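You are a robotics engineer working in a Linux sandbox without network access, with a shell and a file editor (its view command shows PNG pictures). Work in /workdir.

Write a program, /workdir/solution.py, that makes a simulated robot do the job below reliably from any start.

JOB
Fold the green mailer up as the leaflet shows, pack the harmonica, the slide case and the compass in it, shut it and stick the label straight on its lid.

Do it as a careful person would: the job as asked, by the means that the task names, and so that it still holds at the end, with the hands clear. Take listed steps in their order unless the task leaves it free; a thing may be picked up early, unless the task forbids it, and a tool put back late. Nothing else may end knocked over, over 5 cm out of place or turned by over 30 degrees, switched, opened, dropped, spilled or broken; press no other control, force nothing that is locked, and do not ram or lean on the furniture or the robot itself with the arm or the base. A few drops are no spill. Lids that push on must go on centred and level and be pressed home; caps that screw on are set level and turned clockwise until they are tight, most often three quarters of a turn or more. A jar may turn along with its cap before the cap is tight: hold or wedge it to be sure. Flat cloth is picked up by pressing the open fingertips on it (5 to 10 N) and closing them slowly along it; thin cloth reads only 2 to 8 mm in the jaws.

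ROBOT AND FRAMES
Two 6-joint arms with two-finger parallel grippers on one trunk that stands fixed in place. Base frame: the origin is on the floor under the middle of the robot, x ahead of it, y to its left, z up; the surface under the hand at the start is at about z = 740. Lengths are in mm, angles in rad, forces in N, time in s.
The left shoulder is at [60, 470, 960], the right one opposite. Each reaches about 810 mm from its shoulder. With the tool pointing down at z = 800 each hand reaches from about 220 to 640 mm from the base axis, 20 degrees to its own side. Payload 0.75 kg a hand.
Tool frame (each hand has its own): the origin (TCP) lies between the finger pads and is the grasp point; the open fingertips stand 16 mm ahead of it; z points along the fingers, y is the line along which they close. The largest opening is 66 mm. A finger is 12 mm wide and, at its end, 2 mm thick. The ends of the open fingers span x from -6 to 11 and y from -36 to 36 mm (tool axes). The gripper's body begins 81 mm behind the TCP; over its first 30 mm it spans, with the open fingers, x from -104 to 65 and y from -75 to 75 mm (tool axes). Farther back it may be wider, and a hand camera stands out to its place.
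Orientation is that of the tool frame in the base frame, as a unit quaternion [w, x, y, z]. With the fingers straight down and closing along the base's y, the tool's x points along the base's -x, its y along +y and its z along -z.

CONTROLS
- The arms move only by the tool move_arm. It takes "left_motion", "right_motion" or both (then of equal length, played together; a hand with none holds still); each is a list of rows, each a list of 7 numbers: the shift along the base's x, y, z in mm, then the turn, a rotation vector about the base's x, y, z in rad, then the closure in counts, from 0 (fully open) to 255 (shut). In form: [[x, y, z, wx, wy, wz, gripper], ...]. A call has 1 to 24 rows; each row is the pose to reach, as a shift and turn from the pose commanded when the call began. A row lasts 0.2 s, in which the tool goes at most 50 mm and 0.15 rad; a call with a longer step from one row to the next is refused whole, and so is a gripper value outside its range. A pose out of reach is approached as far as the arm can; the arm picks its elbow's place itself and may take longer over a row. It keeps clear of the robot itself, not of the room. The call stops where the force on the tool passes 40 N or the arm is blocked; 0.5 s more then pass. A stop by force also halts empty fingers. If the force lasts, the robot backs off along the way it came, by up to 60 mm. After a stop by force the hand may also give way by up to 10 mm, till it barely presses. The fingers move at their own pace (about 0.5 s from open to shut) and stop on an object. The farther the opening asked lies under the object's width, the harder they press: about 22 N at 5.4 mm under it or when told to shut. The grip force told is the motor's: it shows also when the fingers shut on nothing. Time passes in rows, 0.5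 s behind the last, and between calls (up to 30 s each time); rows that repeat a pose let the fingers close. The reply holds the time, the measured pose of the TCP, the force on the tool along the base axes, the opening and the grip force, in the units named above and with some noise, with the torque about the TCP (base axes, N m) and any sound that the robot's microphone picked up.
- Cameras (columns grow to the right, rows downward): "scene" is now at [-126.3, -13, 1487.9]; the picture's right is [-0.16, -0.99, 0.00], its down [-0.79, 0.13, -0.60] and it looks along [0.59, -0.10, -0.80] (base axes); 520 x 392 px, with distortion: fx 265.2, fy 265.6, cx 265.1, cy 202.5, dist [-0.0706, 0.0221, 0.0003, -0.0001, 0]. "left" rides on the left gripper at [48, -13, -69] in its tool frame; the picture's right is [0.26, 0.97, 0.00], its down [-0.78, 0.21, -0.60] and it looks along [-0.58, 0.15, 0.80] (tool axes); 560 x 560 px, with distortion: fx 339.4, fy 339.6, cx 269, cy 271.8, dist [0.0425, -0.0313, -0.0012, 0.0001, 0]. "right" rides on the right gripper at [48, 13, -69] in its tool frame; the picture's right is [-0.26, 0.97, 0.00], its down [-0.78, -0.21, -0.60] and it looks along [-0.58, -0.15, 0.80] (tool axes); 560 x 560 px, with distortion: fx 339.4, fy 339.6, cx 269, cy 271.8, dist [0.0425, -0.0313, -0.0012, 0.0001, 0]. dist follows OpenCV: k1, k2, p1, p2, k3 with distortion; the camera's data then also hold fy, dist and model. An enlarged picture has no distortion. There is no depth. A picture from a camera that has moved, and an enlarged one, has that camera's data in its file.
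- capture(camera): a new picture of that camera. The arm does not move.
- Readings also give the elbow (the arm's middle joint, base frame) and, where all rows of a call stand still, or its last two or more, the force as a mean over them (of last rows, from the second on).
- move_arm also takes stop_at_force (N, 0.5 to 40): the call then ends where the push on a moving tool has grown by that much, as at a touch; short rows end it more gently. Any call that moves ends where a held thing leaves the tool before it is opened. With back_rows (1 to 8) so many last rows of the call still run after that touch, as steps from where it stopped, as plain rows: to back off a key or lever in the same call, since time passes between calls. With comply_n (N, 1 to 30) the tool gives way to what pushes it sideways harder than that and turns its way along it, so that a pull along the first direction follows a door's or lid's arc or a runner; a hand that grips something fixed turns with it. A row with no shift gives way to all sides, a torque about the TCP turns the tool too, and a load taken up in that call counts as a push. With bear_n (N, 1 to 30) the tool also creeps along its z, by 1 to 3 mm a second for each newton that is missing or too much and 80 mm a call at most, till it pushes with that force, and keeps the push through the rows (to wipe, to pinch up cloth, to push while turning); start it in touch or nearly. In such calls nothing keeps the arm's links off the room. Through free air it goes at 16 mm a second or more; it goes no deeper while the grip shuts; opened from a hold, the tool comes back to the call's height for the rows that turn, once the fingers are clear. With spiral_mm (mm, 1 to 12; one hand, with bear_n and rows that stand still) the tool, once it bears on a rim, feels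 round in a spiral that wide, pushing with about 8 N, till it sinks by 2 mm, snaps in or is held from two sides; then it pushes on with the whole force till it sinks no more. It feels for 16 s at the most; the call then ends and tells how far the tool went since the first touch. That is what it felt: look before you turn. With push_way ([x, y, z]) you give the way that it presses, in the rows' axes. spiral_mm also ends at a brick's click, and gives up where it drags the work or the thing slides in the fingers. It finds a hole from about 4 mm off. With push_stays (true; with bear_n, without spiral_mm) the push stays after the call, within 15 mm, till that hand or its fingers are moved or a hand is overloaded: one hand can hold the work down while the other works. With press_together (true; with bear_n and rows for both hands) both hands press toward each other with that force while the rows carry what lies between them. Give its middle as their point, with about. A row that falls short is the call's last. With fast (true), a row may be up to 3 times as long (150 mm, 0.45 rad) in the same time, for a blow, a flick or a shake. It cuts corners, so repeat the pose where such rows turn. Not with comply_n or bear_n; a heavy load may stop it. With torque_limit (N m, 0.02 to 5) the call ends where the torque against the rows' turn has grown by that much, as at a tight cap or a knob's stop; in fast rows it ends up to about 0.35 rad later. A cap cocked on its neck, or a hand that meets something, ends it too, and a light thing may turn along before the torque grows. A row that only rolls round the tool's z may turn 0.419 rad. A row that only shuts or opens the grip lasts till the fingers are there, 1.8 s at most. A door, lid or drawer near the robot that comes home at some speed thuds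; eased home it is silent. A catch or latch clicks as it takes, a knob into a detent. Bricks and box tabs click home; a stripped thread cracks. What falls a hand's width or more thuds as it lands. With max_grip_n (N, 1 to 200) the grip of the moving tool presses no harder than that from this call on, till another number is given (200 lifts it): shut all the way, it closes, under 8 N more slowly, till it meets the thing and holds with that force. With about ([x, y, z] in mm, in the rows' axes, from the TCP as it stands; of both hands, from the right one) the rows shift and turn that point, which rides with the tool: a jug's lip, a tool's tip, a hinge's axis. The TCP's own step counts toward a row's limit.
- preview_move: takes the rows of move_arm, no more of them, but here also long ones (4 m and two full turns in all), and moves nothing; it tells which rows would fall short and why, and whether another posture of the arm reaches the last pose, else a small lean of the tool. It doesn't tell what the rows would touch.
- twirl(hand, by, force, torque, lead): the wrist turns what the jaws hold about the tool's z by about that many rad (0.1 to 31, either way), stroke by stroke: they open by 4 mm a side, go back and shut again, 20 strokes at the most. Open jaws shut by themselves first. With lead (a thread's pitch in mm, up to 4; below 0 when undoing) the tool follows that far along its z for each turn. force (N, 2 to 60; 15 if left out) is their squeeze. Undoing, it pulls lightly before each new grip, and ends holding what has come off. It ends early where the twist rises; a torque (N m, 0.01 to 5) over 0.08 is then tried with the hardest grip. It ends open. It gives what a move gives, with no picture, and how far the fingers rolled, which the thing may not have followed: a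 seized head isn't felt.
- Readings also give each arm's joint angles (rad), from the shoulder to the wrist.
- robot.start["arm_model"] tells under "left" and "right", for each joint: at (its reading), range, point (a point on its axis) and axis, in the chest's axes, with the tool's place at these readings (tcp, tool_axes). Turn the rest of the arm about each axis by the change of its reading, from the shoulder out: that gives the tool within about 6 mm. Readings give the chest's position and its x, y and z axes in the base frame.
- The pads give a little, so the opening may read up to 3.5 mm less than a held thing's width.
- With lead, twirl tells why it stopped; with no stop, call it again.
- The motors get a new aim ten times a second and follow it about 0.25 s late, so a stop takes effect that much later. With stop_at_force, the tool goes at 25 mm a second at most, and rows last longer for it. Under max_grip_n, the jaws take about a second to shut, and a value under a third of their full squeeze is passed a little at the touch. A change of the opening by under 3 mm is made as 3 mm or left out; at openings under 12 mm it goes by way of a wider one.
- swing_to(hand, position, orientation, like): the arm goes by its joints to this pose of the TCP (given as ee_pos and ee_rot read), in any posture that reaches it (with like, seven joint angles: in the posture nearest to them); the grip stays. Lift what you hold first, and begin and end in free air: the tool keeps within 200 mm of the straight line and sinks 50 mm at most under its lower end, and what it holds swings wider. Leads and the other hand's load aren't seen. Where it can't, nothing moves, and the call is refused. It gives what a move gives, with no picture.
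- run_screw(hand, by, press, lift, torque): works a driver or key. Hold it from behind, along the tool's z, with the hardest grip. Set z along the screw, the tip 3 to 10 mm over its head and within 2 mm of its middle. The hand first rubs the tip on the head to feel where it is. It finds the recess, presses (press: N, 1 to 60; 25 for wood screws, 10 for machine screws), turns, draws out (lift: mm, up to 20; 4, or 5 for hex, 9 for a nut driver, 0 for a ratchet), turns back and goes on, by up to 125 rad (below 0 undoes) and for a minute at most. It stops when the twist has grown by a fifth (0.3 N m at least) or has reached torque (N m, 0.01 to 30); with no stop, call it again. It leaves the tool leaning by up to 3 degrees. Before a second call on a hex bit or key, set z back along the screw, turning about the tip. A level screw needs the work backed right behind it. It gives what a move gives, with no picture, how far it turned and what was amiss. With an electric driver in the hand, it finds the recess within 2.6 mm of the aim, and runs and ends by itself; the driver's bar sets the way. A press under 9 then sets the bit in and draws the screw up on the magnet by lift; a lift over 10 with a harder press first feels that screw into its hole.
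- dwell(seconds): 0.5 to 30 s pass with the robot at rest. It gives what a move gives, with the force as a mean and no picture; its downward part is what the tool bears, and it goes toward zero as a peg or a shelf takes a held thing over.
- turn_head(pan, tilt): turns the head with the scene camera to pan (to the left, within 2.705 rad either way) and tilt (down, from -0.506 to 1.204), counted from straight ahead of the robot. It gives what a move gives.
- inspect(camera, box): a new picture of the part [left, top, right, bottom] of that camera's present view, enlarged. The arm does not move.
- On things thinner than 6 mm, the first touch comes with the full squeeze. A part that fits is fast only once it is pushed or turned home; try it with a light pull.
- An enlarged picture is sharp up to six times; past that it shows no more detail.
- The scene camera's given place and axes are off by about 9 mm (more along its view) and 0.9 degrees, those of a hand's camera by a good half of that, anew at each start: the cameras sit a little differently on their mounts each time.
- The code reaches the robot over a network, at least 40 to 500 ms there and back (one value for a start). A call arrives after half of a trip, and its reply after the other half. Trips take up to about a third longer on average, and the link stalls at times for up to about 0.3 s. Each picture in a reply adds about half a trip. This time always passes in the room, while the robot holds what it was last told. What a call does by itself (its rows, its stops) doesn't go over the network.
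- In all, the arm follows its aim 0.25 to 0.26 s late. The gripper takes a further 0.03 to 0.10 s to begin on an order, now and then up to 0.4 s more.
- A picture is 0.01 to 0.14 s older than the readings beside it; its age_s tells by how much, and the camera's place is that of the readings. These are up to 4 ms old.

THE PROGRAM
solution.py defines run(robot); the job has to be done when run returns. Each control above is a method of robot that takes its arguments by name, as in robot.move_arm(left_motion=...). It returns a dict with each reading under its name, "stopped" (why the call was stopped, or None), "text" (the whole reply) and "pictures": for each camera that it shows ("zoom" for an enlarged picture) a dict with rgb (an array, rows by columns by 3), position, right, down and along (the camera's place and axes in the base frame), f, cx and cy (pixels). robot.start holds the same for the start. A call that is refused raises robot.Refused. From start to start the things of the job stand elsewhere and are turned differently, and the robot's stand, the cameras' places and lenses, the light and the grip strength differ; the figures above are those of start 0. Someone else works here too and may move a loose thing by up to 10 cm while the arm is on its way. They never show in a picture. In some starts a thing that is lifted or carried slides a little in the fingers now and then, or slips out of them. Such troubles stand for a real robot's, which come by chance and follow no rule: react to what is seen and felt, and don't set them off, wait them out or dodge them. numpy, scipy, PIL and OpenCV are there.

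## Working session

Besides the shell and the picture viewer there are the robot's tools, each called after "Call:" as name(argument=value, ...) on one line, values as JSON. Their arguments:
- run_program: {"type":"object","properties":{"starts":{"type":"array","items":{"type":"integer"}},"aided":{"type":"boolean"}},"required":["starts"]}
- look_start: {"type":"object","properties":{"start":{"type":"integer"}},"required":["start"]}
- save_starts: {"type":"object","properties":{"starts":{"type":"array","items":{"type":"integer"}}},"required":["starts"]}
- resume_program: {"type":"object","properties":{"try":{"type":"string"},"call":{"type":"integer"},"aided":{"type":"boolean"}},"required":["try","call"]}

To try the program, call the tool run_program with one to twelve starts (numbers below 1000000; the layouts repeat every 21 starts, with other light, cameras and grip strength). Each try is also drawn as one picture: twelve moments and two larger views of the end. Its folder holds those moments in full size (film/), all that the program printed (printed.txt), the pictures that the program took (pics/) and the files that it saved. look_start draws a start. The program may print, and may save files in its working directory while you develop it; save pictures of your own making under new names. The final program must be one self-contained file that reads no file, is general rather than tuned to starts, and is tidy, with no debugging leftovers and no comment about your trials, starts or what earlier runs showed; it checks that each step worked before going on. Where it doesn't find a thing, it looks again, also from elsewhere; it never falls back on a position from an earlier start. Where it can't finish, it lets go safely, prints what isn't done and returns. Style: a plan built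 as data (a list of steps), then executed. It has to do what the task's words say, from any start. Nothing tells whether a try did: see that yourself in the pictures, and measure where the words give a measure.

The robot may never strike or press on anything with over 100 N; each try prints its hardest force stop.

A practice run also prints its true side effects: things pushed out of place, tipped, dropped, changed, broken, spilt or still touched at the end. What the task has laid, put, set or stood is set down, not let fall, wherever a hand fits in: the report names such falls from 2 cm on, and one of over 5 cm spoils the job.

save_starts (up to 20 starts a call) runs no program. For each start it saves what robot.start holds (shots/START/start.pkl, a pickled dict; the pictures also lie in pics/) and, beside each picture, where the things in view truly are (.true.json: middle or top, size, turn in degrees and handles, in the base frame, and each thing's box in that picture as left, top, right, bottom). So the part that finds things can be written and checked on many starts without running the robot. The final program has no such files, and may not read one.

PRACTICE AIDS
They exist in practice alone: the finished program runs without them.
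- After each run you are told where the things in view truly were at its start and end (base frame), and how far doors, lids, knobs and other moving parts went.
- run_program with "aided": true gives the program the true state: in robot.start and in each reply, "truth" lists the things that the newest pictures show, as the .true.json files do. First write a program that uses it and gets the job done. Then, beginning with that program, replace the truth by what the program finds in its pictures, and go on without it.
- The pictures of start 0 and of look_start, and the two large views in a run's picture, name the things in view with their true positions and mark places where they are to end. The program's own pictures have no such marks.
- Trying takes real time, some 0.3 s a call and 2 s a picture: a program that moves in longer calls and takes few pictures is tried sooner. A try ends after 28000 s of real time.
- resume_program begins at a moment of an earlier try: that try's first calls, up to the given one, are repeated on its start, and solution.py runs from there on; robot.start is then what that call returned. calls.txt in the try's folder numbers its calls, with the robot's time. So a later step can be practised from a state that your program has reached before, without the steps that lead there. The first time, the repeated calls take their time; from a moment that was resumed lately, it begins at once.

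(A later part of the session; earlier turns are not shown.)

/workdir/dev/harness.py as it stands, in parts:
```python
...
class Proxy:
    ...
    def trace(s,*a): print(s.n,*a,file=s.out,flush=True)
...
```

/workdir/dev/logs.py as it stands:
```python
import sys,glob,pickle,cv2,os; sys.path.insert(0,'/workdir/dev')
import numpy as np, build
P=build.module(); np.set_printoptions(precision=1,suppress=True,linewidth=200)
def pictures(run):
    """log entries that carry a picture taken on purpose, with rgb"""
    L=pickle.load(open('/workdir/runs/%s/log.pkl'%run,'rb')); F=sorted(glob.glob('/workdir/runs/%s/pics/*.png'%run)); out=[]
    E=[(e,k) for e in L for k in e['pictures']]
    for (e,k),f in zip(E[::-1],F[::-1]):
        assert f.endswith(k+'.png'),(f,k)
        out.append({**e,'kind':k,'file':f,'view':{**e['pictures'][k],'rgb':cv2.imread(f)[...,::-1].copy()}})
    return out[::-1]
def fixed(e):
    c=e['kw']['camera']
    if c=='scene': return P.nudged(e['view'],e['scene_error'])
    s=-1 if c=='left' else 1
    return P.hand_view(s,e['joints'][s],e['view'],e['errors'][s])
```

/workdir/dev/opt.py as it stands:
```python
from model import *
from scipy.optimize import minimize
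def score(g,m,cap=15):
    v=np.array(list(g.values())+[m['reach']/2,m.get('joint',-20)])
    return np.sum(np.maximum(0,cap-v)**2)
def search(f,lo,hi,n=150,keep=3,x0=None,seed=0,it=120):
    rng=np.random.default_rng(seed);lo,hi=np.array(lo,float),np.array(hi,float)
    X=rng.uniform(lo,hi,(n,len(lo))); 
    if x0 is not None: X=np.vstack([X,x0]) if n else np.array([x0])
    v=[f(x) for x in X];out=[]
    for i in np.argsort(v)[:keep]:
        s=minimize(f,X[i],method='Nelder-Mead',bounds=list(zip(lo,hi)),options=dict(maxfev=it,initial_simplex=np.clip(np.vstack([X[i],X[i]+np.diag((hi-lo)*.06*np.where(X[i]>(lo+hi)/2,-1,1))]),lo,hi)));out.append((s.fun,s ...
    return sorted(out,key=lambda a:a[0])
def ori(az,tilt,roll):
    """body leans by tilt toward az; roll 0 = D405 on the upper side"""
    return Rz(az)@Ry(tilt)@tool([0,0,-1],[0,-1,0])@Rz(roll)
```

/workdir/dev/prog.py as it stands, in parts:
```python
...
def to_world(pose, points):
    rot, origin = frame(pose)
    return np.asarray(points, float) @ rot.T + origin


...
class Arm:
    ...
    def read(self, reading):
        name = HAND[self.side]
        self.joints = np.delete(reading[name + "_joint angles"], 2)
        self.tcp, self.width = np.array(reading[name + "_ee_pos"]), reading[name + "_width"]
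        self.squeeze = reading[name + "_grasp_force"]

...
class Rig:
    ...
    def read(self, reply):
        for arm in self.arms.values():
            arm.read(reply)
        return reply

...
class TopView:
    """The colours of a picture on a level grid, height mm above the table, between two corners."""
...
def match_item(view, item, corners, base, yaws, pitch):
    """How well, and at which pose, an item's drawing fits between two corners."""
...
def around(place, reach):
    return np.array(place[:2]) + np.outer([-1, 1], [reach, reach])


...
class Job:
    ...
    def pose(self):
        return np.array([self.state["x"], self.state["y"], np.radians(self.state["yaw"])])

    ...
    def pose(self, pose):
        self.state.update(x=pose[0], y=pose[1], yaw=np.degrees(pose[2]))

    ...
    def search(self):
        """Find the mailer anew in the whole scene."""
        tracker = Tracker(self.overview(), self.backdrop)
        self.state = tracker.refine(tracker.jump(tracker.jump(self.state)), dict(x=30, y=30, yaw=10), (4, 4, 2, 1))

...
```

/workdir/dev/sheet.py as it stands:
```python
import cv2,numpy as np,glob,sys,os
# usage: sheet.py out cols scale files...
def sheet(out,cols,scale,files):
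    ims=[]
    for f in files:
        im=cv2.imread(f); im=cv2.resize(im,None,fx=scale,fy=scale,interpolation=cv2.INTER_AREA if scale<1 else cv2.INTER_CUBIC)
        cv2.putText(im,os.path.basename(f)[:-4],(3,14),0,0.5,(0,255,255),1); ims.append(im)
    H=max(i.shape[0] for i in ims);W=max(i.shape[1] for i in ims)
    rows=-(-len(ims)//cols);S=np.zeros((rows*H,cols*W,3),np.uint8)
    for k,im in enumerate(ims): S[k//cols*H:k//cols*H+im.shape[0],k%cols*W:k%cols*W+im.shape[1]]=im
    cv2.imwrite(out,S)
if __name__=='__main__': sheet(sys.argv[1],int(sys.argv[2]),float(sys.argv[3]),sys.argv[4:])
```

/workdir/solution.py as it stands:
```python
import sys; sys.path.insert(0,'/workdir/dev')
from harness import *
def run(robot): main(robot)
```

```bash
cd /workdir; for r in 098_start0 098_start2 098_start6; do echo $r; awk '/SNAP 16 /,/SNAP 17/' runs/$r/trace.txt | grep -v "inspect\|capture" | sed 's/lfe=.*rw=[0-9\/?]*//' | head -16 | cut -c1-170; done; ls runs/098_start0 | head; ls dev
```

```text
098_start0
709 SNAP 16 shut the lid
710 LOOK 419,-124,-89.4 d[ 3.  -0.6 -0.4] F=87/? B=90/? T=59/60  
713 LOOK 421,-124,-89.3 d[ 5.4 -0.6 -0.2] F=85/89 B=90/89 T=59/60  
714 1338 shut_lid:1740  |r [  2  42 215] e[1.7 0.6 0.2] f[-9 10  3] w38/0 
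715 1339 shut_lid:1741>settle:472  |r [ -1  44 215] e[-1.3  1.8  0.3] f[ 6 -7 -2] w38/0 
716 1340 shut_lid:1741>settle:472  |r [  0  42 213] e[-0.5  0.4 -1.7] f[-7 10  2] w38/0 
717 1344 shut_lid:1742  |r [  1  21 146] e[ 1.  -2.5 -2.7] f[-6  7  5] w41/0 
718 PEEK down F=89 lt=80 B=90 li=99 lbe=89 rt=93 rw=91 lw=95 L=9 T=116 x=411 y=-126 yaw=-89
719 1346 shut_lid:1744  |r [  1  20 144] e[ 1.1 -1.9 -1.6] f[-7  8  6] w34/4 
720 PEEK grip F=89 lt=80 B=91 li=99 lbe=89 rt=93 rw=91 lw=95 L=9 T=122 x=411 y=-126 yaw=-90
721 1349 shut_lid:1745  |r [  1 -20 113] e[ 0.8 -2.5 -2.7] f[-6  4  1] w34/3 
722 PEEK 44 F=89  lw=95 L=42 T=123 x=411 y=-126 yaw=-90
723 1352 shut_lid:1746  |r [  2 -35  75] e[ 1.7 -2.  -5.3] f[-3  2  4] w34/3 
724 PEEK 68 F=89  lw=95 L=69 T=120 x=413 y=-126 yaw=-90
725 1357 shut_lid:1747  |r [  2 -64  53] e[ 1.9 -0.2 -2.9] f[ 1  1 15] w66/1 
726 PEEK shut F=89  lw=95 L=91 T=88 x=412 y=-127 yaw=-89
098_start2
632 SNAP 16 shut the lid
633 LOOK 420,-119,-89.8 d[ 5.   0.4 -0.2] F=86/? B=90/? T=59/59  
636 LOOK 420,-119,-89.8 d[ 4.3  0.1 -0.2] F=87/89 B=90/? T=59/59  
637 1184 shut_lid:1738>make_room:1248>slide_mailer:1218>press_on:1157  |r [ 25 -58  45] e[ 0.7 -1.8  0.4] f[-3  2  2] w24/0 
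638 1186 shut_lid:1738>make_room:1248>slide_mailer:1218>press_on:1158  |r [ 25 -58  39] e[ 0.8 -1.9 -0.6] f[-2  1  3] w24/0 
639 LOOK 420,-119,-89.9 d[ 5.1  0.6 -0.3] F=86/89 B=91/89 T=59/?  
640 1188 shut_lid:1738>make_room:1248>slide_mailer:1220  |r [ 24 -57  38] e[-0.1 -0.4 -1.6] f[ 6 -5  2] w2/23 
641 1190 shut_lid:1738>make_room:1248>slide_mailer:1226  |r [ 27 -62  38] e[ 1.5  0.3 -1.7] f[-7  6 -3] w2/23 
642 1192 shut_lid:1738>make_room:1248>slide_mailer:1229  |r [ 26 -58  38] e[ 1.7 -1.  -2.4] f[-4  4 -3] w24/0 
643 1193 shut_lid:1738>make_room:1248>slide_mailer:1230>lift_off:1164  |r [ 24 -56 108] e[-0.1  0.6 -2. ] f[ 0 -1 -4] w24/0 
646 LOOK 424,-122,-90.7 d[ 5.7 -0.5 -0.1] F=84/? B=90/? T=59/59  
649 LOOK 423,-122,-90.7 d[ 4.3 -0.5 -0.1] F=86/89 B=89/? T=59/59  
650 1202 shut_lid:1738>make_room:1248>slide_mailer:1218>press_on:1157  |r [ 25 -58  45] e[ 1.4 -1.1  0.8] f[-2  1  2] w24/0 
651 1203 shut_lid:1738>make_room:1248>slide_mailer:1218>press_on:1158  |r [ 26 -57  40] e[ 2.4 -0.7 -0.3] f[ 0 -1  3] w24/0 
652 LOOK 424,-122,-90.5 d[ 5.7 -0.3  0.1] F=85/89 B=90/89 T=59/?  
653 1205 shut_lid:1738>make_room:1248>slide_mailer:1220  |r [ 23 -56  40] e[-0.8  0.1 -0.2] f[ 6 -4  1] w2/23 
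098_start6
666 SNAP 16 shut the lid
667 LOOK 425,-118,-94.5 d[ 2.5 -3.2  0.1] F=86/? B=91/? T=59/59  
670 LOOK 425,-118,-94.5 d[ 2.5 -3.2  0.1] F=86/89 B=91/? T=59/59  
671 1165 shut_lid:1738>make_room:1248>slide_mailer:1218>press_on:1157  |r [ 24 -56  45] e[0.1 0.  0.4] f[-1  1  2] w24/0 
672 1166 shut_lid:1738>make_room:1248>slide_mailer:1218>press_on:1158  |r [ 25 -57  40] e[ 0.7 -0.8 -0. ] f[-2  1  3] w24/0 
673 LOOK 425,-118,-94.6 d[ 2.7 -3.1  0. ] F=86/89 B=91/89 T=59/?  
674 1168 shut_lid:1738>make_room:1248>slide_mailer:1220  |r [ 25 -58  38] e[ 1.4 -1.3 -2.2] f[ 7 -4  1] w2/33 
675 1170 shut_lid:1738>make_room:1248>slide_mailer:1226  |r [ 29 -67  38] e[ 1.6 -0.5 -2.2] f[-8  5 -4] w2/17 
676 1171 shut_lid:1738>make_room:1248>slide_mailer:1229  |r [ 25 -57  38] e[ 0.9 -1.  -1.8] f[-3  3 -4] w24/0 
677 1173 shut_lid:1738>make_room:1248>slide_mailer:1230>lift_off:1164  |r [ 23 -58 109] e[-0.8 -1.2 -0.7] f[ 1  1 -4] w24/0 
680 LOOK 422,-121,-94.3 d[ 4.2 -2.7 -0.7] F=84/? B=90/? T=59/59  
683 LOOK 422,-121,-94.4 d[ 4.3 -2.5 -0.8] F=84/? B=90/89 T=59/59  
684 1182 shut_lid:1740  |r [  0  41 213] e[ 0.2 -0.6 -1.2] f[-11  10   2] w38/0 
685 1185 shut_lid:1742  |r [  1  21 147] e[ 1.2 -2.5 -1.3] f[-5  3  5] w41/0 
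686 PEEK down B=90 L=9 F=89 rw=90 rt=93 lw=91 li=98 lt=80 T=117 ri=85 x=414 y=-114 yaw=-93
687 1186 shut_lid:1744  |r [  1  20 143] e[ 1.  -2.1 -2.1] f[-9  7  5] w34/3 
calls.txt
film
film.png
log.pkl
pics
printed.txt
snap_100.pkl
snap_173.pkl
snap_2.pkl
snap_217.pkl
__pycache__
blank.py
body.py
build.py
ca.py
cal.pkl
cal1.py
cal2.py
cb.py
cc.py
cd.py
core.py
data.py
dry.py
ed.py
fb.py
final.py
gap.py
geo.py
harness.py
kin.py
lg.py
logs.py
model.py
opt.py
plot.py
prog.py
rect.py
rig.py
rolls.py
rolls2.py
sheet.py
slides.sh
steps.py
sv1.py
sv2.py
t1.py
t2.py
t3.py
t4.py
t5.py
t6.py
t7.py
td.py
te.py
tf.py
tj.py
top.py
tr.sh
tv.py
tv2.py
zooms.pkl
```

```bash
cd /workdir; python3 - <<'E'
import sys; sys.path.insert(0,'dev')
from logs import *
import subprocess
d={e['n']:e for e in pictures('100_start3')}
fs=[d[n]['file'] for n in (743,746,748,750,753,757)]
subprocess.run(['python3','dev/sheet.py','pics/a.png','3','0.8',*fs])
E
```

```text
(no output)
```

View /workdir/pics/a.png

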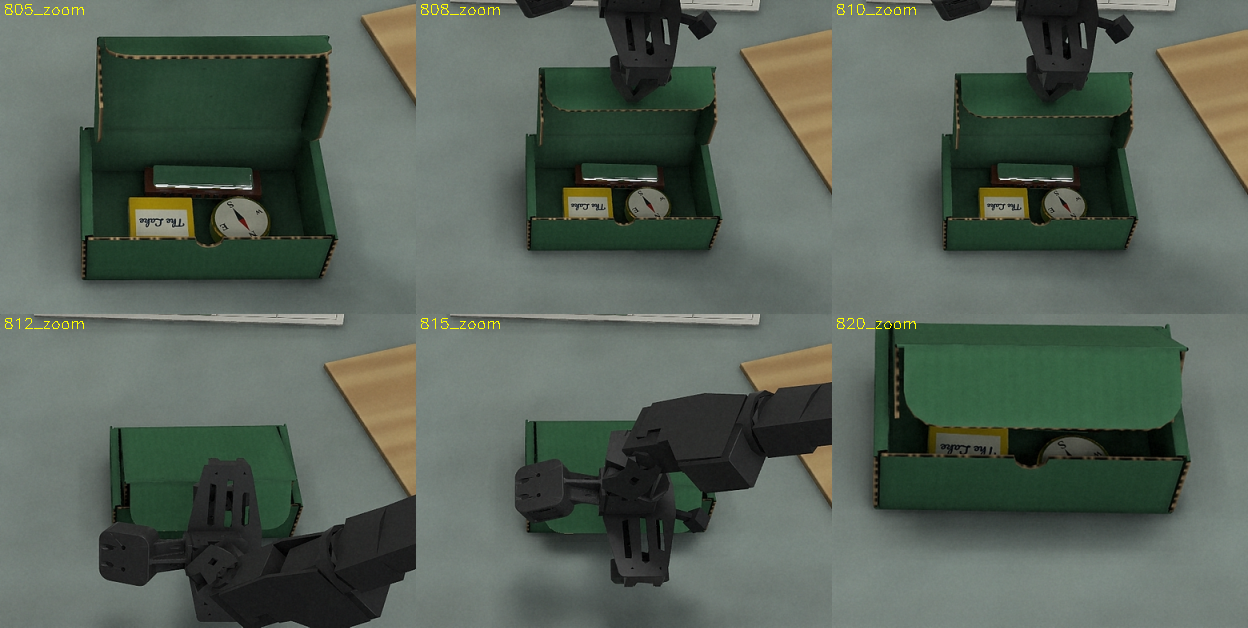

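```bash
cd /workdir; cat runs/100_start9/printed.txt; awk '/SNAP 12 /,/SNAP end/' runs/100_start9/trace.txt | grep "NOTE\|SNAP\|END" | sed 's/lfe=.*rw=[0-9\/?]*//' | cut -c1-250; grep -h "NOTE" runs/098_start*/trace.txt runs/100_start3/trace.txt | grep -v "in hand" | grep "\[" | grep -v "Block.*Block" | cut -c1-120
```

```text
Trouble while trying to pack the compass: the compass is not in the mailer
Trouble while trying to pack the compass: the compass is not to be found
Trouble while trying to pack the compass: the compass is not to be found
FAILED 14 pack the compass @563 399,-110,-87.2 d[ 1.4 -0.6 -0. ] F=90/? B=89/? lfe=90/? lbe=90/? lo=90/? lr=180/-1+-1 lw=95/? rfe=89/89 rbe=92/89 ro=90/89 rr=180/91+88 rw=93/92
501 SNAP 12 pack the harmonica
521 NOTE harmonica Block(pose=array([ 552.6, -374.2,    2.1]), size=(100, 27, 18), base=8) Block(pose=array([ 547.1, -368.2,    2.1]), size=(100, 27, 18), base=8)
530 NOTE in hand 0.39206928 9.0 1.0
539 NOTE harmonica [   6.2   36.7 -740. ] Block(pose=array([ 436.1, -114.4,    1.6]), size=(100, 27, 18), base=0)
539 END 12 pack the harmonica True 399,-110,-87.0 d[ 1.2 -0.8  0.2] F=90/90 B=89/89 
539 SNAP 13 pack the slide case
547 NOTE slide case Block(pose=array([ 389.1, -434.2,    2.1]), size=(54, 54, 17), base=8) Block(pose=array([ 388.6, -433.7,    2.1]), size=(54, 54, 17), base=8)
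556 NOTE in hand 0.7626882 -1.0 -1.0
563 NOTE slide case [ -31.6  -17.  -740. ] Block(pose=array([381.3, -79.6,   1.6]), size=(54, 54, 17), base=8)
563 END 13 pack the slide case True 400,-110,-87.1 d[ 2.  -0.9  0.1] F=89/90 B=89/? 
563 SNAP 14 pack the compass
573 NOTE compass Block(pose=array([ 484.1, -431.2,    0. ]), size=(50, 50, 16), base=8) Block(pose=array([ 481.6, -426.7,    0. ]), size=(50, 50, 16), base=8)
581 NOTE in hand 0.48169357 -2.0 0.0
588 NOTE compass None None
599 NOTE compass None None
622 NOTE compass None None
640 END 14 pack the compass False 399,-110,-87.2 d[ 1.4 -0.6 -0. ] F=90/? B=89/? 
640 SNAP end
632 NOTE harmonica [  -1.3   33.5 -740. ] Block(pose=array([ 450.5, -121.5,    1.6]), size=(100, 27, 18), base=0)
659 NOTE slide case [ -31.7  -16.5 -740. ] Block(pose=array([400.3, -92. ,   1.6]), size=(54, 54, 17), base=8)
690 NOTE compass [  36.3  -13.  -740. ] Block(pose=array([ 404.7, -159.9,    0. ]), size=(50, 50, 16), base=0)
752 NOTE [323.2  -3.2  -1.6] {'name': 'label', 'centre': [323.0, -7.0, 970.0], 'size': [50.0, 76.0, 0.0], 'yaw': -90.0, 
797 NOTE [426.5 -13.4  -1.5] [418.5 -16.6  -1.5] {'name': 'label', 'centre': [420.0, -16.0, 800.0], 'size': [50.0, 76.0,
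552 NOTE harmonica [   5.1   34.9 -740. ] Block(pose=array([ 455.9, -128.5,    1.6]), size=(100, 27, 18), base=0)
590 NOTE slide case [ -34.3  -17.4 -740. ] Block(pose=array([398.7, -85. ,   1.6]), size=(54, 54, 17), base=0)
613 NOTE compass [  34.9  -12.8 -740. ] Block(pose=array([ 404.7, -153.4,    0. ]), size=(50, 50, 16), base=0)
716 NOTE [332.7   1.5  -1.6] {'name': 'label', 'centre': [330.0, 2.0, 975.0], 'size': [50.0, 76.0, 0.0], 'yaw': -90.0, '
762 NOTE [397.5 -36.8  -1.6] [395.  -38.5  -1.6] {'name': 'label', 'centre': [392.0, -37.0, 799.0], 'size': [50.0, 76.0,
575 NOTE harmonica [   2.9   41.4 -740. ] Block(pose=array([ 448.8, -118.2,    1.6]), size=(100, 27, 18), base=0)
630 NOTE harmonica Block(pose=array([ 287.8, -376.1,    0.9]), size=(100, 27, 18), base=8) None
598 NOTE harmonica [   4.1   33.4 -740. ] Block(pose=array([ 451.4, -125.1,    1.5]), size=(100, 27, 18), base=0)
622 NOTE slide case [ -31.3  -16.5 -740. ] Block(pose=array([405.7, -86.4,   1.5]), size=(54, 54, 17), base=8)
647 NOTE compass [  35.3  -14.6 -740. ] Block(pose=array([ 403. , -152.7,    0. ]), size=(50, 50, 16), base=0)
722 NOTE [326.5  -2.2  -1.6] {'name': 'label', 'centre': [323.0, 3.0, 976.0], 'size': [50.0, 76.0, 0.0], 'yaw': -89.0, '
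768 NOTE [416.3 -34.1  -1.6] [414.7 -35.9  -1.6] {'name': 'label', 'centre': [411.0, -27.0, 799.0], 'size': [50.0, 76.0,
664 NOTE harmonica [   6.6   35.2 -740. ] Block(pose=array([ 434.4, -116.4,    1.6]), size=(100, 27, 18), base=0)
693 NOTE slide case [ -30.9  -13.5 -740. ] Block(pose=array([384.2, -80.9,   1.6]), size=(54, 54, 17), base=8)
718 NOTE compass [  35.7  -10.5 -740. ] Block(pose=array([ 389.9, -146.8,    0. ]), size=(50, 50, 16), base=0)
```

```bash
cd /workdir; cat runs/100_start8/printed.txt;  awk '/SNAP 9 /,/SNAP end/' runs/100_start8/trace.txt | grep -v "inspect\|capture" | head -70 | cut -c1-200 | sed 's/lfe=.*rbe=[0-9\/?]*//'
```

```text
Trouble while trying to lock the left side wall: the side wall's tabs did not take
Trouble while trying to lock the left side wall: the box must be [left, top, right, bottom]
Trouble while letting go: the box must be [left, top, right, bottom]
Trouble while trying to lock the left side wall: the box must be [left, top, right, bottom]
Trouble while letting go: the box must be [left, top, right, bottom]
FAILED 9 lock the left side wall @411 367,-80,-92.1 d[ 2.8 -1.5 -0.7] TILT1 F=90/91 B=90/90 lfe=85/? lbe=88/? lo=49/? lr=97/-1+-1 rfe=93/89 rbe=91/89 ro=90/89 rr=180/89+90
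411 SNAP 9 lock the left side wall
412 LOOK 365,-73,-91.2 d[ 1.  -1.3  0.1] F=87/? B=90/?  ro=90/89 rr=180/79+99 
417 LOOK 364,-73,-91.3 d[ 0.5 -1.2  0.1] F=88/88 B=90/90  ro=90/89 rr=180/79+99 
418 733 lock_side:1585>press_on:1168  |r [74  3 70] e[-0.1  0.6  1.7] f[ 2 -4  3] w36/0 
419 734 lock_side:1585>press_on:1169  |r [75  2 65] e[ 0.9 -0.5 -0.5] f[-3  6 12] w36/2 
420 LOOK 364,-74,-91.5 d[ 1.5 -2.  -0.1] F=88/88 B=90/90  ro=90/89 rr=180/79+99 
424 742 lock_side:1591  |l [-109   -5   86] e[ 3.9 -4.  -0.5] f[-5 -3  1] w66/0 
425 PEEK up lo=65 lt=65 li=12 ri=99 rt=80 rbe=89 ro=89 rfe=89 x=370 y=-74 yaw=-91
426 744 lock_side:1592  |l [-92  -3  62] e[ 0.6 -2.2 -4.1] f[-5 -3  1] w66/0 
427 PEEK 50 lo=70 lbe=89 lt=83 li=15 ri=98 rt=80 rbe=89 ro=89 rfe=89 lfe=89 x=370 y=-74 yaw=-91
428 746 lock_side:1593  |l [-82  -1  47] e[3.1 0.3 4.8] f[-3 -5  9] w56/5 
429 PEEK level lo=75 lbe=91 lt=66 li=48 ri=97 rt=82 rbe=89 ro=89 rfe=89 lfe=113 x=370 y=-74 yaw=-91
430 748 lock_side:1594  |l [-74   3  45] e[11.   6.5 30.2] f[-16  -9  23] w44/30 
431 PEEK 32 lo=89 lbe=91 lt=-4 li=121 ri=94 rt=84 rbe=89 ro=89 rfe=89 lfe=120 x=373 y=-77 yaw=-92
432 750 lock_side:1595  |l [-76   3  45] e[12.1  6.2 29.7] f[ 6  4 13] w41/33 
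433 752 lock_side:1596  |l [-87   3  39] e[ 7.   6.  22.6] f[2 1 3] w10/33 stopped in row 7 (left hand): the held thing left the tool
436 755 lock_side:1596  |l [-87   3  39] e[ 6.7  6.1 22.4] f[3 1 4] w9/33 |r [76  0 62] e[ 2.6 -1.9 -2.7] f[-2  4 13] w36/2 
437 PEEK shut lo=90 lbe=90 lt=52 li=124 ri=91 rt=88 rbe=89 ro=90 rfe=89 lfe=90 x=372 y=-81 yaw=-92
438 757 lock_side:1599  |l [-88   3  38] e[ 7.4  6.1 21.6] f[ 2  2 26] w9/33 
439 PEEK 5 lo=90 lbe=90 lt=57 li=122 ri=91 rt=88 rbe=89 ro=90 rfe=89 lfe=90 x=372 y=-81 yaw=-92
440 759 lock_side:1599  |l [-88   3  37] e[ 6.8  6.1 21.4] f[-9 -6 24] w8/33 
441 PEEK -2 lo=90 lbe=90 lt=60 li=118 ri=91 rt=88 rbe=89 ro=90 rfe=89 lfe=90 x=372 y=-81 yaw=-92
442 760 lock_side:1599  |l [-89   3  37] e[ 6.4  6.2 21.4] f[-11  -5  24] w9/33 
443 PEEK -8 lo=90 lbe=90 lt=61 li=118 ri=91 rt=88 rbe=89 ro=90 rfe=89 lfe=90 x=372 y=-81 yaw=-92
444 762 lock_side:1599  |l [-90   4  36] e[ 5.5  6.3 21.6] f[-14  -7  24] w11/33 
445 PEEK -14 lo=90 lbe=90 lt=62 li=117 ri=91 rt=88 rbe=89 ro=90 rfe=89 lfe=90 x=372 y=-81 yaw=-92
446 764 lock_side:1601  |l [-88   3  36] e[ 6.9  6.1 19.6] f[9 5 6] w8/33 
447 765 lock_side:1602  |l [-90  -1  32] e[ 4.8  2.2 15.8] f[3 2 1] w34/0 
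448 767 lock_side:1603  |l [-94 -20  99] e[1.3 0.4 0.2] f[ 0  0 -3] w34/0 
449 769 lock_side:1604>lift_off:1175  |r [ 74   1 119] e[ 0.8 -1.4 -5.5] f[-2  5 -5] w36/0 
457 LOOK 367,-79,-91.9 d[ 2.9 -0.5 -0.5] F=89/? B=90/?  ro=90/89 rr=180/89+90 
458 LOOK 366,-80,-91.6 d[ 2.1 -0.8 -0.3] F=90/? B=90/?  ro=90/89 rr=180/89+90 
459 LOOK 366,-80,-91.6 d[ 2.1 -0.8 -0.3] F=90/? B=90/?  ro=90/89 rr=180/89+90 
464 LOOK 366,-80,-91.6 d[ 2.  -0.8 -0.3] F=90/91 B=90/90  ro=90/89 rr=180/89+90 
465 787 lock_side:1585>press_on:1168  |r [74  2 69] e[-0.2  0.   1.3] f[ 2 -3  4] w36/0 
466 789 lock_side:1585>press_on:1169  |r [75  1 63] e[ 0.9 -1.1 -1.6] f[-4  6 11] w36/2 
467 LOOK 367,-80,-92.1 d[ 2.8 -1.5 -0.7] TILT1 F=90/91 B=90/90  ro=90/89 rr=180/89+90 
471 796 lock_side:1591  |l [-104   -4   61] e[-0.   1.4  0.3] f[-6 -5  1] w66/0 
472 PEEK up lo=60 lbe=89 lt=29 li=81 ri=90 rt=89 rbe=89 ro=89 rfe=89 lfe=89 x=371 y=-80 yaw=-91
473 798 lock_side:1592  |l [-71  -3  56] e[-1.3  2.  -0.6] f[-7 -4  1] w66/0 
474 PEEK 50 lo=85 lbe=89 lt=23 li=72 ri=90 rt=89 rbe=89 ro=89 rfe=89 lfe=89 x=370 y=-81 yaw=-91
475 799 lock_side:1593  |l [-87  -3  37] e[-1.9 -2.1 -5.1] f[1 0 2] w54/0 
476 PEEK level lo=59 lbe=88 lt=27 li=90 ri=90 rt=90 rbe=89 ro=90 rfe=89 lfe=88 x=370 y=-83 yaw=-92
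477 802 lock_side:1594  |l [-80   2  27] e[ 5.5  4.9 12.4] f[-8 -5 10] w47/32 
478 PEEK 32 lo=76 lbe=89 li=119 ri=89 rt=91 rbe=90 ro=90 rfe=90 lfe=118 x=371 y=-84 yaw=-92
479 803 lock_side:1595  |l [-81   0  27] e[ 7.1  3.4 11.8] f[12  7  0] w47/32 
480 805 lock_side:1596  |l [-84  -3  27] e[10.   0.5 10.8] f[14  6 -1] w47/32 
481 PEEK shut lo=74 lbe=89 li=118 ri=86 rt=93 rbe=89 ro=89 rfe=89 lfe=113 x=368 y=-80 yaw=-92
482 807 lock_side:1599  |l [-84  -3  27] e[10.7  0.3 10.1] f[14  6 18] w47/32 
483 PEEK 5 lo=74 lbe=89 li=118 ri=86 rt=93 rbe=89 ro=89 rfe=89 lfe=113 x=367 y=-80 yaw=-92
484 809 lock_side:1599  |l [-87  -2  23] e[8.3 0.9 7.5] f[-2 -1 13] w48/33 
485 PEEK -2 lo=75 lbe=89 lt=4 li=114 ri=86 rt=93 rbe=89 ro=89 rfe=89 lfe=114 x=367 y=-80 yaw=-92
486 810 lock_side:1599  |l [-88  -1  22] e[6.9 1.5 6.4] f[-3 -2 12] w50/33 
487 PEEK -8 lo=78 lbe=89 lt=7 li=110 ri=86 rt=93 rbe=89 ro=89 rfe=89 lfe=118 x=367 y=-80 yaw=-92
488 812 lock_side:1599  |l [-90   0  21] e[5.  2.8 6.6] f[-6 -2 14] w50/33 
489 PEEK -14 lo=80 lbe=89 lt=7 li=109 ri=86 rt=93 rbe=89 ro=89 rfe=89 lfe=120 x=367 y=-80 yaw=-92
490 814 lock_side:1601  |l [-95   0  23] e[-0.1  3.4  6.6] f[6 6 1] w50/33 
491 815 lock_side:1602  |l [-95   0  23] e[-0.2  3.5  6.7] f[ 8  7 -1] w50/33 
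492 817 lock_side:1603  |l [-102  -14   87] e[ -6.6   6.7 -12. ] f[  3   6 -12] w50/33 
493 819 lock_side:1604>lift_off:1175  |r [ 74  -2 119] e[ 0.7 -3.9 -6.1] f[-2  4 -6] w36/0 
502 END 9 lock the left side wall False 367,-80,-92.1 d[ 2.8 -1.5 -0.7] TILT1 F=90/91 B=90/90  ro=90/89 rr=180/89+90
502 SNAP end
```

```bash
cd /workdir; python3 - <<'E'
import sys; sys.path.insert(0,'dev')
from logs import *
import subprocess
fs=[]
for r,n in (('100_start9',588),('100_start3',718),('098_start0',690)):
    d={e['n']:e for e in pictures(r)}
    e=d[n]; fs.append(e['file'])
    v=fixed(e); s=e['state']; pose=np.array([s['x'],s['y'],np.radians(s['yaw'])])
    for name in P.ITEMS:
        place=P.to_world(pose,P.PLACES[name].tip)
        item=P.ITEMS[name]
        print(r,name,[np.round(P.match_item(v,item,P.around(place,max(item.size)/2+25),b,range(0,1 if item.round else 180,6),1.5),2) for b in (0,3,8)],place, P.TopView(v,P.around(place,45),8,2).wood.mean())
subprocess.run(['python3','dev/sheet.py','pics/a.png','3','0.7',*fs])
E
```

```text
100_start9 harmonica [array([   0.8,  436.4, -114.2,    1.6]), array([   0.8,  434.9, -114.2,    1.6]), array([   0.6,  436.4, -114.2,    1.6])] [ 433.4 -108.2  756. ] 0.05037037037037037
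100_start9 slide case [array([  0.6, 380.4, -78.1,   1.6]), array([  0.6, 380.4, -78.1,   1.6]), array([  0.5, 381.9, -79.6,   1.6])] [383.  -78.6 750. ] 0.20444444444444446
100_start9 compass [array([   0.4,  349.6, -123.5,    0. ]), array([   0.4,  351.1, -123.5,    0. ]), array([   0.4,  351.1, -123.5,    0. ])] [ 386.1 -145.5  750. ] 0.05333333333333334
100_start3 harmonica [array([   0.8,  433.6, -115.5,    1.6]), array([   0.8,  433.6, -117. ,    1.6]), array([   0.7,  433.6, -117. ,    1.6])] [ 432.1 -109.5  756. ] 0.08888888888888889
100_start3 slide case [array([  0.7, 384. , -78.9,   1.6]), array([  0.7, 384. , -78.9,   1.6]), array([  0.7, 384. , -80.4,   1.6])] [382.  -79.4 750. ] 0.2325925925925926
100_start3 compass [array([   0.6,  389.9, -146.8,    0. ]), array([   0.5,  389.9, -146.8,    0. ]), array([   0.4,  389.9, -146.8,    0. ])] [ 384.4 -146.3  750. ] 0.07950617283950617
098_start0 harmonica [array([   0.7,  450.2, -121.5,    1.6]), array([   0.7,  450.2, -121.5,    1.6]), array([   0.6,  450.2, -123. ,    1.6])] [ 450.2 -123.   756. ] 0.09283950617283951
098_start0 slide case [array([  0.7, 399.8, -89.6,   1.6]), array([  0.7, 399.8, -91.1,   1.6]), array([  0.7, 401.3, -91.1,   1.6])] [400.8 -91.6 750. ] 0.2617283950617284
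098_start0 compass [array([   0.8,  404.1, -160.6,    0. ]), array([   0.8,  404.1, -160.6,    0. ]), array([   0.7,  404.1, -160.6,    0. ])] [ 401.6 -158.6  750. ] 0.07209876543209877
```

View /workdir/pics/a.png

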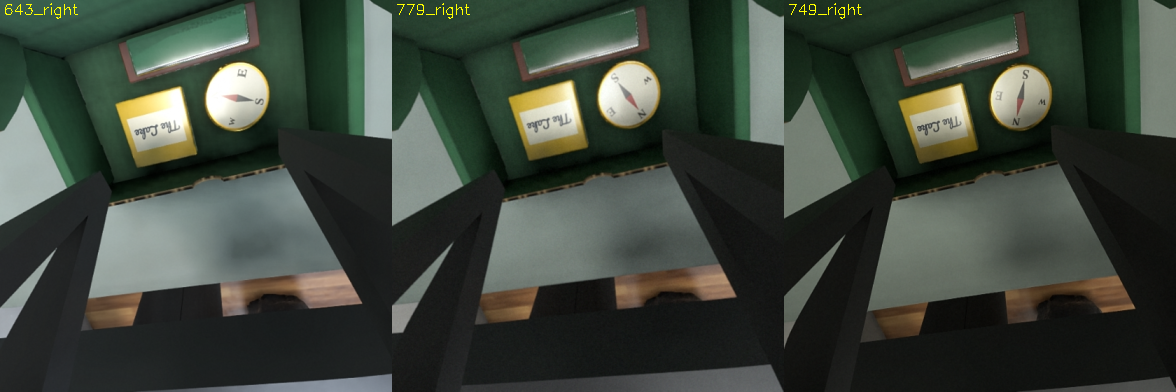

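```bash
cd /workdir; cat > dev/pries.py <<'E'
import sys,re
for r in sys.argv[1:]:
    L=open('/workdir/runs/%s/trace.txt'%r).read().split('\n')
    idx=[i for i,l in enumerate(L) if re.search(r'>pry:\d+ ',l)]
    k=0; groups=[]
    for i in idx:
        if not groups or i-groups[-1][-1]>2 or len(groups[-1])==5: groups.append([])
        groups[-1].append(i)
    for g in groups:
        if len(g)<5: continue
        who=L[g[0]].split()[2].split(':')[0]
        f=lambda l: re.search(r'\|([lr]) \[(.*?)\] e\[(.*?)\] f\[(.*?)\]',l).groups()
        a,b,c=f(L[g[1]]),f(L[g[2]]),f(L[g[3]])
        look=next(l for l in L[g[-1]:] if 'LOOK' in l)
        key='rbe' if who=='raise_back' else a[0]+'r'
        m=re.search(key+r'=(\S+)',look); pose=look.split()[2]
        print(r[:3],r[9:].ljust(2),who[6:],a[0],pose.ljust(15),'ez %5s'%a[2].split()[2],'| press e[%s] f[%s] | top e[%s] ->'%(' '.join(b[2].split()),' '.join(b[3].split()),' '.join(c[2].split())),m and m[1])
E
python3 dev/pries.py 098_start0 098_start1 098_start2 098_start4 098_start5 098_start6 100_start1 100_start3 100_start7 100_start8 100_start9 100_start10
```

```text
098 0  back r 378,-31,-90.1   ez    1. | press e[-0.7 -1.7 1.] f[20 -9 10] | top e[1.1 -0.4 -3.8] -> 28/28
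098 0  side r 401,-52,-89.6   ez    1. | press e[-0.6 0.1 0.6] f[17 -8 11] | top e[-4.4 -1.5 -1.1] -> 17/1+15
098 0  side l 357,-97,-90.4   ez   2.7 | press e[1.4 -1.3 2.9] f[-18 -7 14] | top e[0.3 -1.8 -0.6] -> 13/1+13
098 1  back r 390,5,-86.4     ez   -2. | press e[-1.8 -3.1 -1.7] f[17 -9 7] | top e[-0.5 -2.5 -4.5] -> 27/30
098 1  side r 374,20,-90.1    ez  -1.4 | press e[-1.9 -3.9 -0.9] f[14 -6 5] | top e[-1.3 -3.1 -1.9] -> 10/0+10
098 2  back r 390,19,-90.0    ez   0.4 | press e[-1.5 -2.9 0.7] f[18 -9 10] | top e[2. -2.4 -3.5] -> 27/29
098 2  side r 385,32,-89.7    ez   0.7 | press e[-1.6 -3.1 1.] f[12 -4 10] | top e[-0.6 -2.9 -2.5] -> 12/4+8
098 2  side l 388,6,-91.5     ez  -2.8 | press e[0.6 -3. -2.3] f[-14 -6 3] | top e[3.1 -2.3 -0.3] -> 13/3+13
098 4  back r 390,10,-83.5    ez  -0.3 | press e[-1.7 -3. -0.1] f[16 -6 10] | top e[-0.7 -2.2 -3.1] -> 29/30
098 4  side r 406,21,-89.8    ez  -0.2 | press e[-1. -2. -0.] f[16 -6 8] | top e[-1.3 -1.9 -0.8] -> 12/0+12
098 4  side l 408,-6,-90.5    ez  -0.4 | press e[1.5 -1.9 -0.1] f[-13 -4 10] | top e[2.2 -1.9 0.1] -> 10/0+12
098 5  back r 386,-15,-89.8   ez   0.9 | press e[-1.2 -2.1 1.1] f[19 -10 10] | top e[0.9 -1.7 -1.6] -> 31/31
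098 5  side r 387,-58,-89.5   ez   0.5 | press e[-0.8 -0.1 0.8] f[14 -6 6] | top e[-0.9 -0.2 0.] -> 9/0+11
098 5  side l 355,-93,-90.6   ez   0.7 | press e[2.2 -3.1 0.9] f[-11 -2 7] | top e[2. -3.1 -3.6] -> 11/0+12
098 6  back r 386,14,-86.9    ez   1.7 | press e[-3.1 -3. 1.6] f[19 -12 10] | top e[1.8 -2.3 -4.7] -> 24/26
098 6  side r 379,10,-84.2    ez   1.6 | press e[-3.4 -1.9 2.1] f[13 -7 8] | top e[-1.9 -2. -1.5] -> 12/10+0
098 6  side l 405,-27,-94.3   ez   0.1 | press e[2. -3.1 0.1] f[-15 -7 6] | top e[2.5 -3.2 -1.6] -> 13/3+12
100 1  back r 389,12,-86.3    ez  -1.9 | press e[-2.2 -4.6 -1.2] f[17 -9 8] | top e[1.2 -3.4 -5.9] -> 27/28
100 1  side r 387,15,-84.0    ez   -2. | press e[-1.4 -3.7 -1.5] f[15 -8 7] | top e[-4.3 -3.6 -1.1] -> 19/4+15
100 3  back r 376,-35,-85.1   ez  -1.8 | press e[-1.3 -3.5 -1.9] f[17 -9 6] | top e[-1.5 -2.7 -3.4] -> 32/32
100 3  side r 367,-61,-90.1   ez  -1.5 | press e[-1.9 -1.1 -0.4] f[14 -6 6] | top e[-8.1 -4.6 -1.5] -> None
100 3  side r 367,-60,-90.0   ez  -1.6 | press e[-3. -1.6 -0.5] f[17 -6 4] | top e[-7.1 -5.5 -2.9] -> None
100 3  side r 367,-59,-89.9   ez  -1.6 | press e[-2.4 -1.6 -0.7] f[18 -6 5] | top e[-6. -5.4 -4.] -> None
100 3  side r 366,-54,-89.7   ez  -1.5 | press e[-2.1 -1.2 -0.2] f[14 -6 5] | top e[-7.6 -4.3 -1.8] -> None
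100 3  side r 366,-54,-89.6   ez  -1.6 | press e[-2.1 -2.2 -0.4] f[17 -6 5] | top e[-7.3 -5.5 -2.2] -> None
100 3  side r 366,-53,-89.6   ez  -1.6 | press e[-2.2 -2.5 -0.6] f[19 -6 5] | top e[-6.3 -4.9 -3.2] -> 1/-1+1
100 3  side r 364,-50,-89.6   ez  -1.7 | press e[-2.1 -1.7 -0.8] f[13 -4 2] | top e[-3.1 -1.7 -1.] -> 11/0+11
100 3  side l 355,-94,-90.0   ez    0. | press e[1.8 -3.3 -0.] f[-14 -3 6] | top e[1.8 -3.1 -1.4] -> 14/10+4
100 7  back r 378,-11,-86.5   ez   0.8 | press e[-1.7 -3.2 1.] f[19 -9 8] | top e[-9.3 -12.3 -8.2] -> 6/7
100 7  back r 378,-9,-85.0    ez   0.8 | press e[-2.2 -4.4 1.] f[20 -7 9] | top e[-7.9 -11.5 -10.4] -> 35/35
100 7  side r 398,-58,-89.5   ez   0.8 | press e[-1.7 0.2 0.9] f[13 -5 7] | top e[-2.5 0.2 0.7] -> 11/2+9
100 8  back r 399,-6,-85.4    ez  -0.2 | press e[-2.9 -3.2 -0.] f[16 -7 7] | top e[-0.5 -2.5 -4.1] -> 28/29
100 8  side r 379,-41,-90.8   ez   -0. | press e[-1.7 -2.1 0.1] f[13 -6 5] | top e[-0.4 -2.2 -2.1] -> 11/0+11
100 8  side l 365,-72,-91.3   ez   0.8 | press e[2.2 -2.3 1.2] f[-15 -6 8] | top e[1.7 -2. -0.3] -> 11/3+9
100 9  back r 389,-7,-87.8    ez  -0.6 | press e[-0.9 -3. -0.7] f[19 -9 8] | top e[0.7 -3. -4.3] -> 29/29
100 9  side r 396,-42,-89.2   ez  -0.6 | press e[-1.2 -2.6 -0.5] f[14 -8 7] | top e[-2.3 -1.8 -0.6] -> 19/10+5
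100 9  side l 366,-82,-89.5   ez   0.3 | press e[1.2 -2.9 0.5] f[-18 -7 8] | top e[1. -2.3 -1.1] -> 11/0+12
100 10 back r 397,10,-84.3    ez    1. | press e[-3.3 -3. 1.] f[18 -9 8] | top e[1. -3. -4.4] -> 26/28
100 10 side r 375,-9,-89.3    ez   1.3 | press e[-2.2 -1.5 1.4] f[14 -7 8] | top e[-0.7 -2.2 -2.5] -> 11/2+8
```

```bash
cd /workdir; grep -n "33" dev/steps.py | head; grep -n "def strip\|def press_strip\|def lock\|def clamp\|def straddle" dev/*.py; ls runs/060_start11 | head -20; cat dev/ed.py
```

```text
32:    o=np.array([*out,0.]); c=np.r_[hinge,1.4]; f=R[:,1]*np.sign(R[:,1]@o)*33; side=6*abs(R[2,0])
123:    mv(g,h,P(100,32,25,52,I),P(100,32,15,45,I),P(100,32,7,39,I),P(100,31,0,33,I),v=4,w=.05); peek(g,'0'); say(g,'',h)
133:        return side(s,on(A,k,95+33,sy*(56.5+38))+Z*up,R,w,(0,0,-F))
153:    mv(g,h,P(101,32,7,39,I),P(101,31,0,33,I),v=4,w=.05); peek(g,'0'); say(g,'',h)
159:        R=spat((1,0),lam,-1); u=R@[0,1,0]*np.sign(R[0,1]); return side(s,np.array([x,0,z])-u*33,R,66,F)
168:    mv(g,h,U(s,192,33,46,0,I),U(s,171,55,52,10,I),U(s,147,70,56,35,I),v=8); peek(g,'a')
173:    mv(g,h,L(101,33,25,51),L(101,32,15,45),v=4,w=.05); peek(g,'15'); say(g,'',h)
174:    mv(g,h,L(101,32,7,39),L(101,31,0,33),v=4,w=.05); peek(g,'0'); say(g,'',h)
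197:    mv(g,h,L(101,32,7,39),L(101,31,0,33),v=4,w=.05); peek(g,'0'); say(g,'',h)
284:    o=np.array([*out,0.]); c=np.r_[hinge,1.4]; f=R[:,1]*np.sign(R[:,1]@o)*33; side=6*abs(R[2,0])
dev/prog.py:1580:def lock_side(job, side):
dev/steps.py:309:def straddle(g,s):
dev/steps.py:329:def straddle(g,s):
dev/steps.py:339:def clamp(g,s):
calls.txt
film.png
log.pkl
printed.txt
solution.py
def sub(p,*pairs):
    p='/workdir/src/'+p+'.py' if '/' not in p else p
    s=open(p).read()
    for a,b in zip(pairs[::2],pairs[1::2]):
        assert s.count(a)==1,(p,a,s.count(a)); s=s.replace(a,b)
    open(p,'w').write(s)
def swap(p,a,b,new):
    """replace from marker a up to (not including) marker b; b=None: to the end"""
    p='/workdir/src/'+p+'.py' if '/' not in p else p
    s=open(p).read(); i=s.index(a); j=s.index(b,i+1) if b else len(s)
    open(p,'w').write(s[:i]+new+s[j:])
```

```bash
cd /workdir; cat runs/060_start11/solution.py; sed -n 325,352p dev/steps.py; cat runs/060_start11/printed.txt | head -30 | cut -c1-200
```

```text
import sys; sys.path.insert(0,'/workdir/dev')
from steps import *
def run(robot):
    g=Rig(robot); g.resume('059_start11',347); g.mute=('right front ear','right back ear','left front ear','left back ear','right outer wall','right wall top','right inner wall')
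    s=-1; h,o=hands(s)
    try:
        clamp(g,s); p,R=here(g,o); mv(g,o,(p,R,40),hold=1); mv(g,o,(p+Z*70,R,40),v=25); tuck(g,s)
    finally: g.save()
    for F in (6,12,18,24,30):
        r=both(g,{o:[SB(s,90,7)],h:[SA(s,23,62,38,(-7,0,-F))]},v=3,hold=1); say(g,'press %d'%F,o,h); peek(g)
        if 'click' in r['text']: break
def SA(s,z,lam,w,F=(0,0,0),x=101): return U(s,x,z,lam,w,F,y=0,outer=True)
def straddle(g,s):
    h,o=hands(s); I=(-2,0,0)
    def P(x,z,lam,w,F=I): return U(s,x,z,lam,w,F,y=0)
    fly(g,h,*P(225,130,54,0)[:2]); sync(g)
    mv(g,h,P(220,110,54,64,(0,0,0)),P(205,68,54,64,(0,0,0)),v=20)
    mv2(g,h,P(165,70,55,66),P(135,78,56,66),P(105,82,57,66),v=9); peek(g,'b')
    mv2(g,h,SA(s,27,60,66,I),v=6); peek(g,'c')
    mv2(g,h,SA(s,25,60,52,I),SA(s,23,60,42,I),v=4); peek(g,'d'); wait(g,8)
    mv2(g,h,SA(s,40,60,42,I),SA(s,54,60,22,I),v=4); peek(g,'e'); say(g,'',h)
    clamp(g,s)
def clamp(g,s):
    h,o=hands(s)
    mv2(g,h,SA(s,58,60,13,(-4,0,0)),SA(s,55,60,10,(-4,0,-10)),v=4); peek(g,'f'); say(g,'',h)
def SB(s,th,F=0,dn=3.5,d=46,y=0,down=0):
    t=np.radians(th); e=np.array([-np.cos(t),0,-np.sin(t)]); n=np.array([-np.sin(t),0,np.cos(t)])
    c=[np.interp(th,(40,90),(96,92)),y,np.interp(th,(40,90),(65,62))]
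    return side(s,np.array(c)+d*e+dn*n,Rx(12)@spat((1,0),-29,1),0,-F*n-Z*down)
def tuck(g,s):
    h,o=hands(s)
    fly(g,o,*SB(s,0,dn=70)[:2]); peek(g); sync(g)
    mv(g,o,SB(s,-10,dn=20),SB(s,0),v=15); mv(g,o,SB(s,15,1),SB(s,30,1),SB(s,45,2),v=6); peek(g,'45'); say(g,'',o,h)
    for th,F in ((60,3),(75,5),(90,8)):
        both(g,{o:[SB(s,th,F)],h:[SA(s,53,60,10,(-3-F*.8,0,-10))]},v=3); peek(g,str(th)); say(g,'',o,h)
    for F in (16,22,28,33):
349 f box 366,-67,742,-90/0 lo=89 lt=9 li=86
349  box 366,-67,742,-90/0 lo=89 lt=9 li=86 | l w13/6 e[ 2.  -2.9  2.5] f[ 1  3 12]
353  box 366,-67,741,-90/0 F=88 lo=88 B=91 lt=11 li=95
356 45 box 366,-67,742,-90/0 F=88 lo=87 B=91 lt=12 li=125
356  box 366,-67,742,-90/0 F=88 lo=87 B=91 lt=12 li=125 | r w0/0 e[-0.9  0.  -1. ] f[ 6 -3  4] | l w13/6 e[ 0.3 -2.8 -0.1] f[-1  2 12]
358 60 box 366,-67,742,-90/1 F=88 lo=90 B=91 lt=10 li=141
358  box 366,-67,742,-90/1 F=88 lo=90 B=91 lt=10 li=141 | r w0/0 e[-1.5 -0.2 -0.6] f[10 -4  4] | l w14/7 e[ 2.3 -3.6  1.5] f[-4  0 10]
360 75 box 366,-66,741,-90/0 F=88 lo=90 B=91 lt=30 li=133
360  box 366,-66,741,-90/0 F=88 lo=90 B=91 lt=30 li=133 | r w0/0 e[0.3 0.1 0.9] f[16 -6  6] | l w14/10 e[ 2.6 -3.6  1. ] f[-9 -3 11]
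362 90 box 365,-66,742,-90/0 F=88 lo=90 B=91 lt=53 li=124
362  box 365,-66,742,-90/0 F=88 lo=90 B=91 lt=53 li=124 | r w0/0 e[ 0.9  0.1 -0. ] f[18 -3  4] | l w14/9 e[ 2.7 -3.5  1.2] f[-10  -1   4]
363 press 16 box 365,-67,741,-90/0 F=88 lo=90 B=91 lt=60 li=120 | r w0/0 e[-1.2 -0.9 -1.1] f[15 -3  1] | l w14/10 e[ 3.  -4.8  2.1] f[-2  6 18]
364  box 365,-66,741,-90/0 F=88 lo=90 B=91 lt=60 li=119
365 press 22 box 364,-65,741,-90/0 F=88 lo=90 B=91 lt=68 li=112 | r w0/0 e[-2.4 -2.5 -2.1] f[13 -1  1] | l w15/13 e[ 2.  -6.2  0.8] f[-5  3 22]
366  box 364,-65,741,-89/0 F=88 lo=90 B=91 lt=69 li=111
367 press 28 box 363,-65,742,-89/0 F=88 lo=90 B=91 lt=76 li=104 | r w0/0 e[-3.1 -3.3 -2.7] f[ 8  1 -2] | l w16/15 e[ 1.  -7.  -0.2] f[-4  4 26]
368  box 363,-65,742,-89/0 F=88 lo=90 B=91 lt=77 li=104
  [369] heard: click, click
369 press 33 box 363,-65,742,-89/0 F=89 lo=90 B=91 lt=80 li=100 | r w0/0 e[-3.4 -3.7 -3.2] f[ 7  1 -3] | l w16/16 e[ 0.7 -7.6 -0.8] f[ 2  7 30]
370  box 363,-64,742,-89/0 F=89 lo=90 B=91 lt=81 li=100
```

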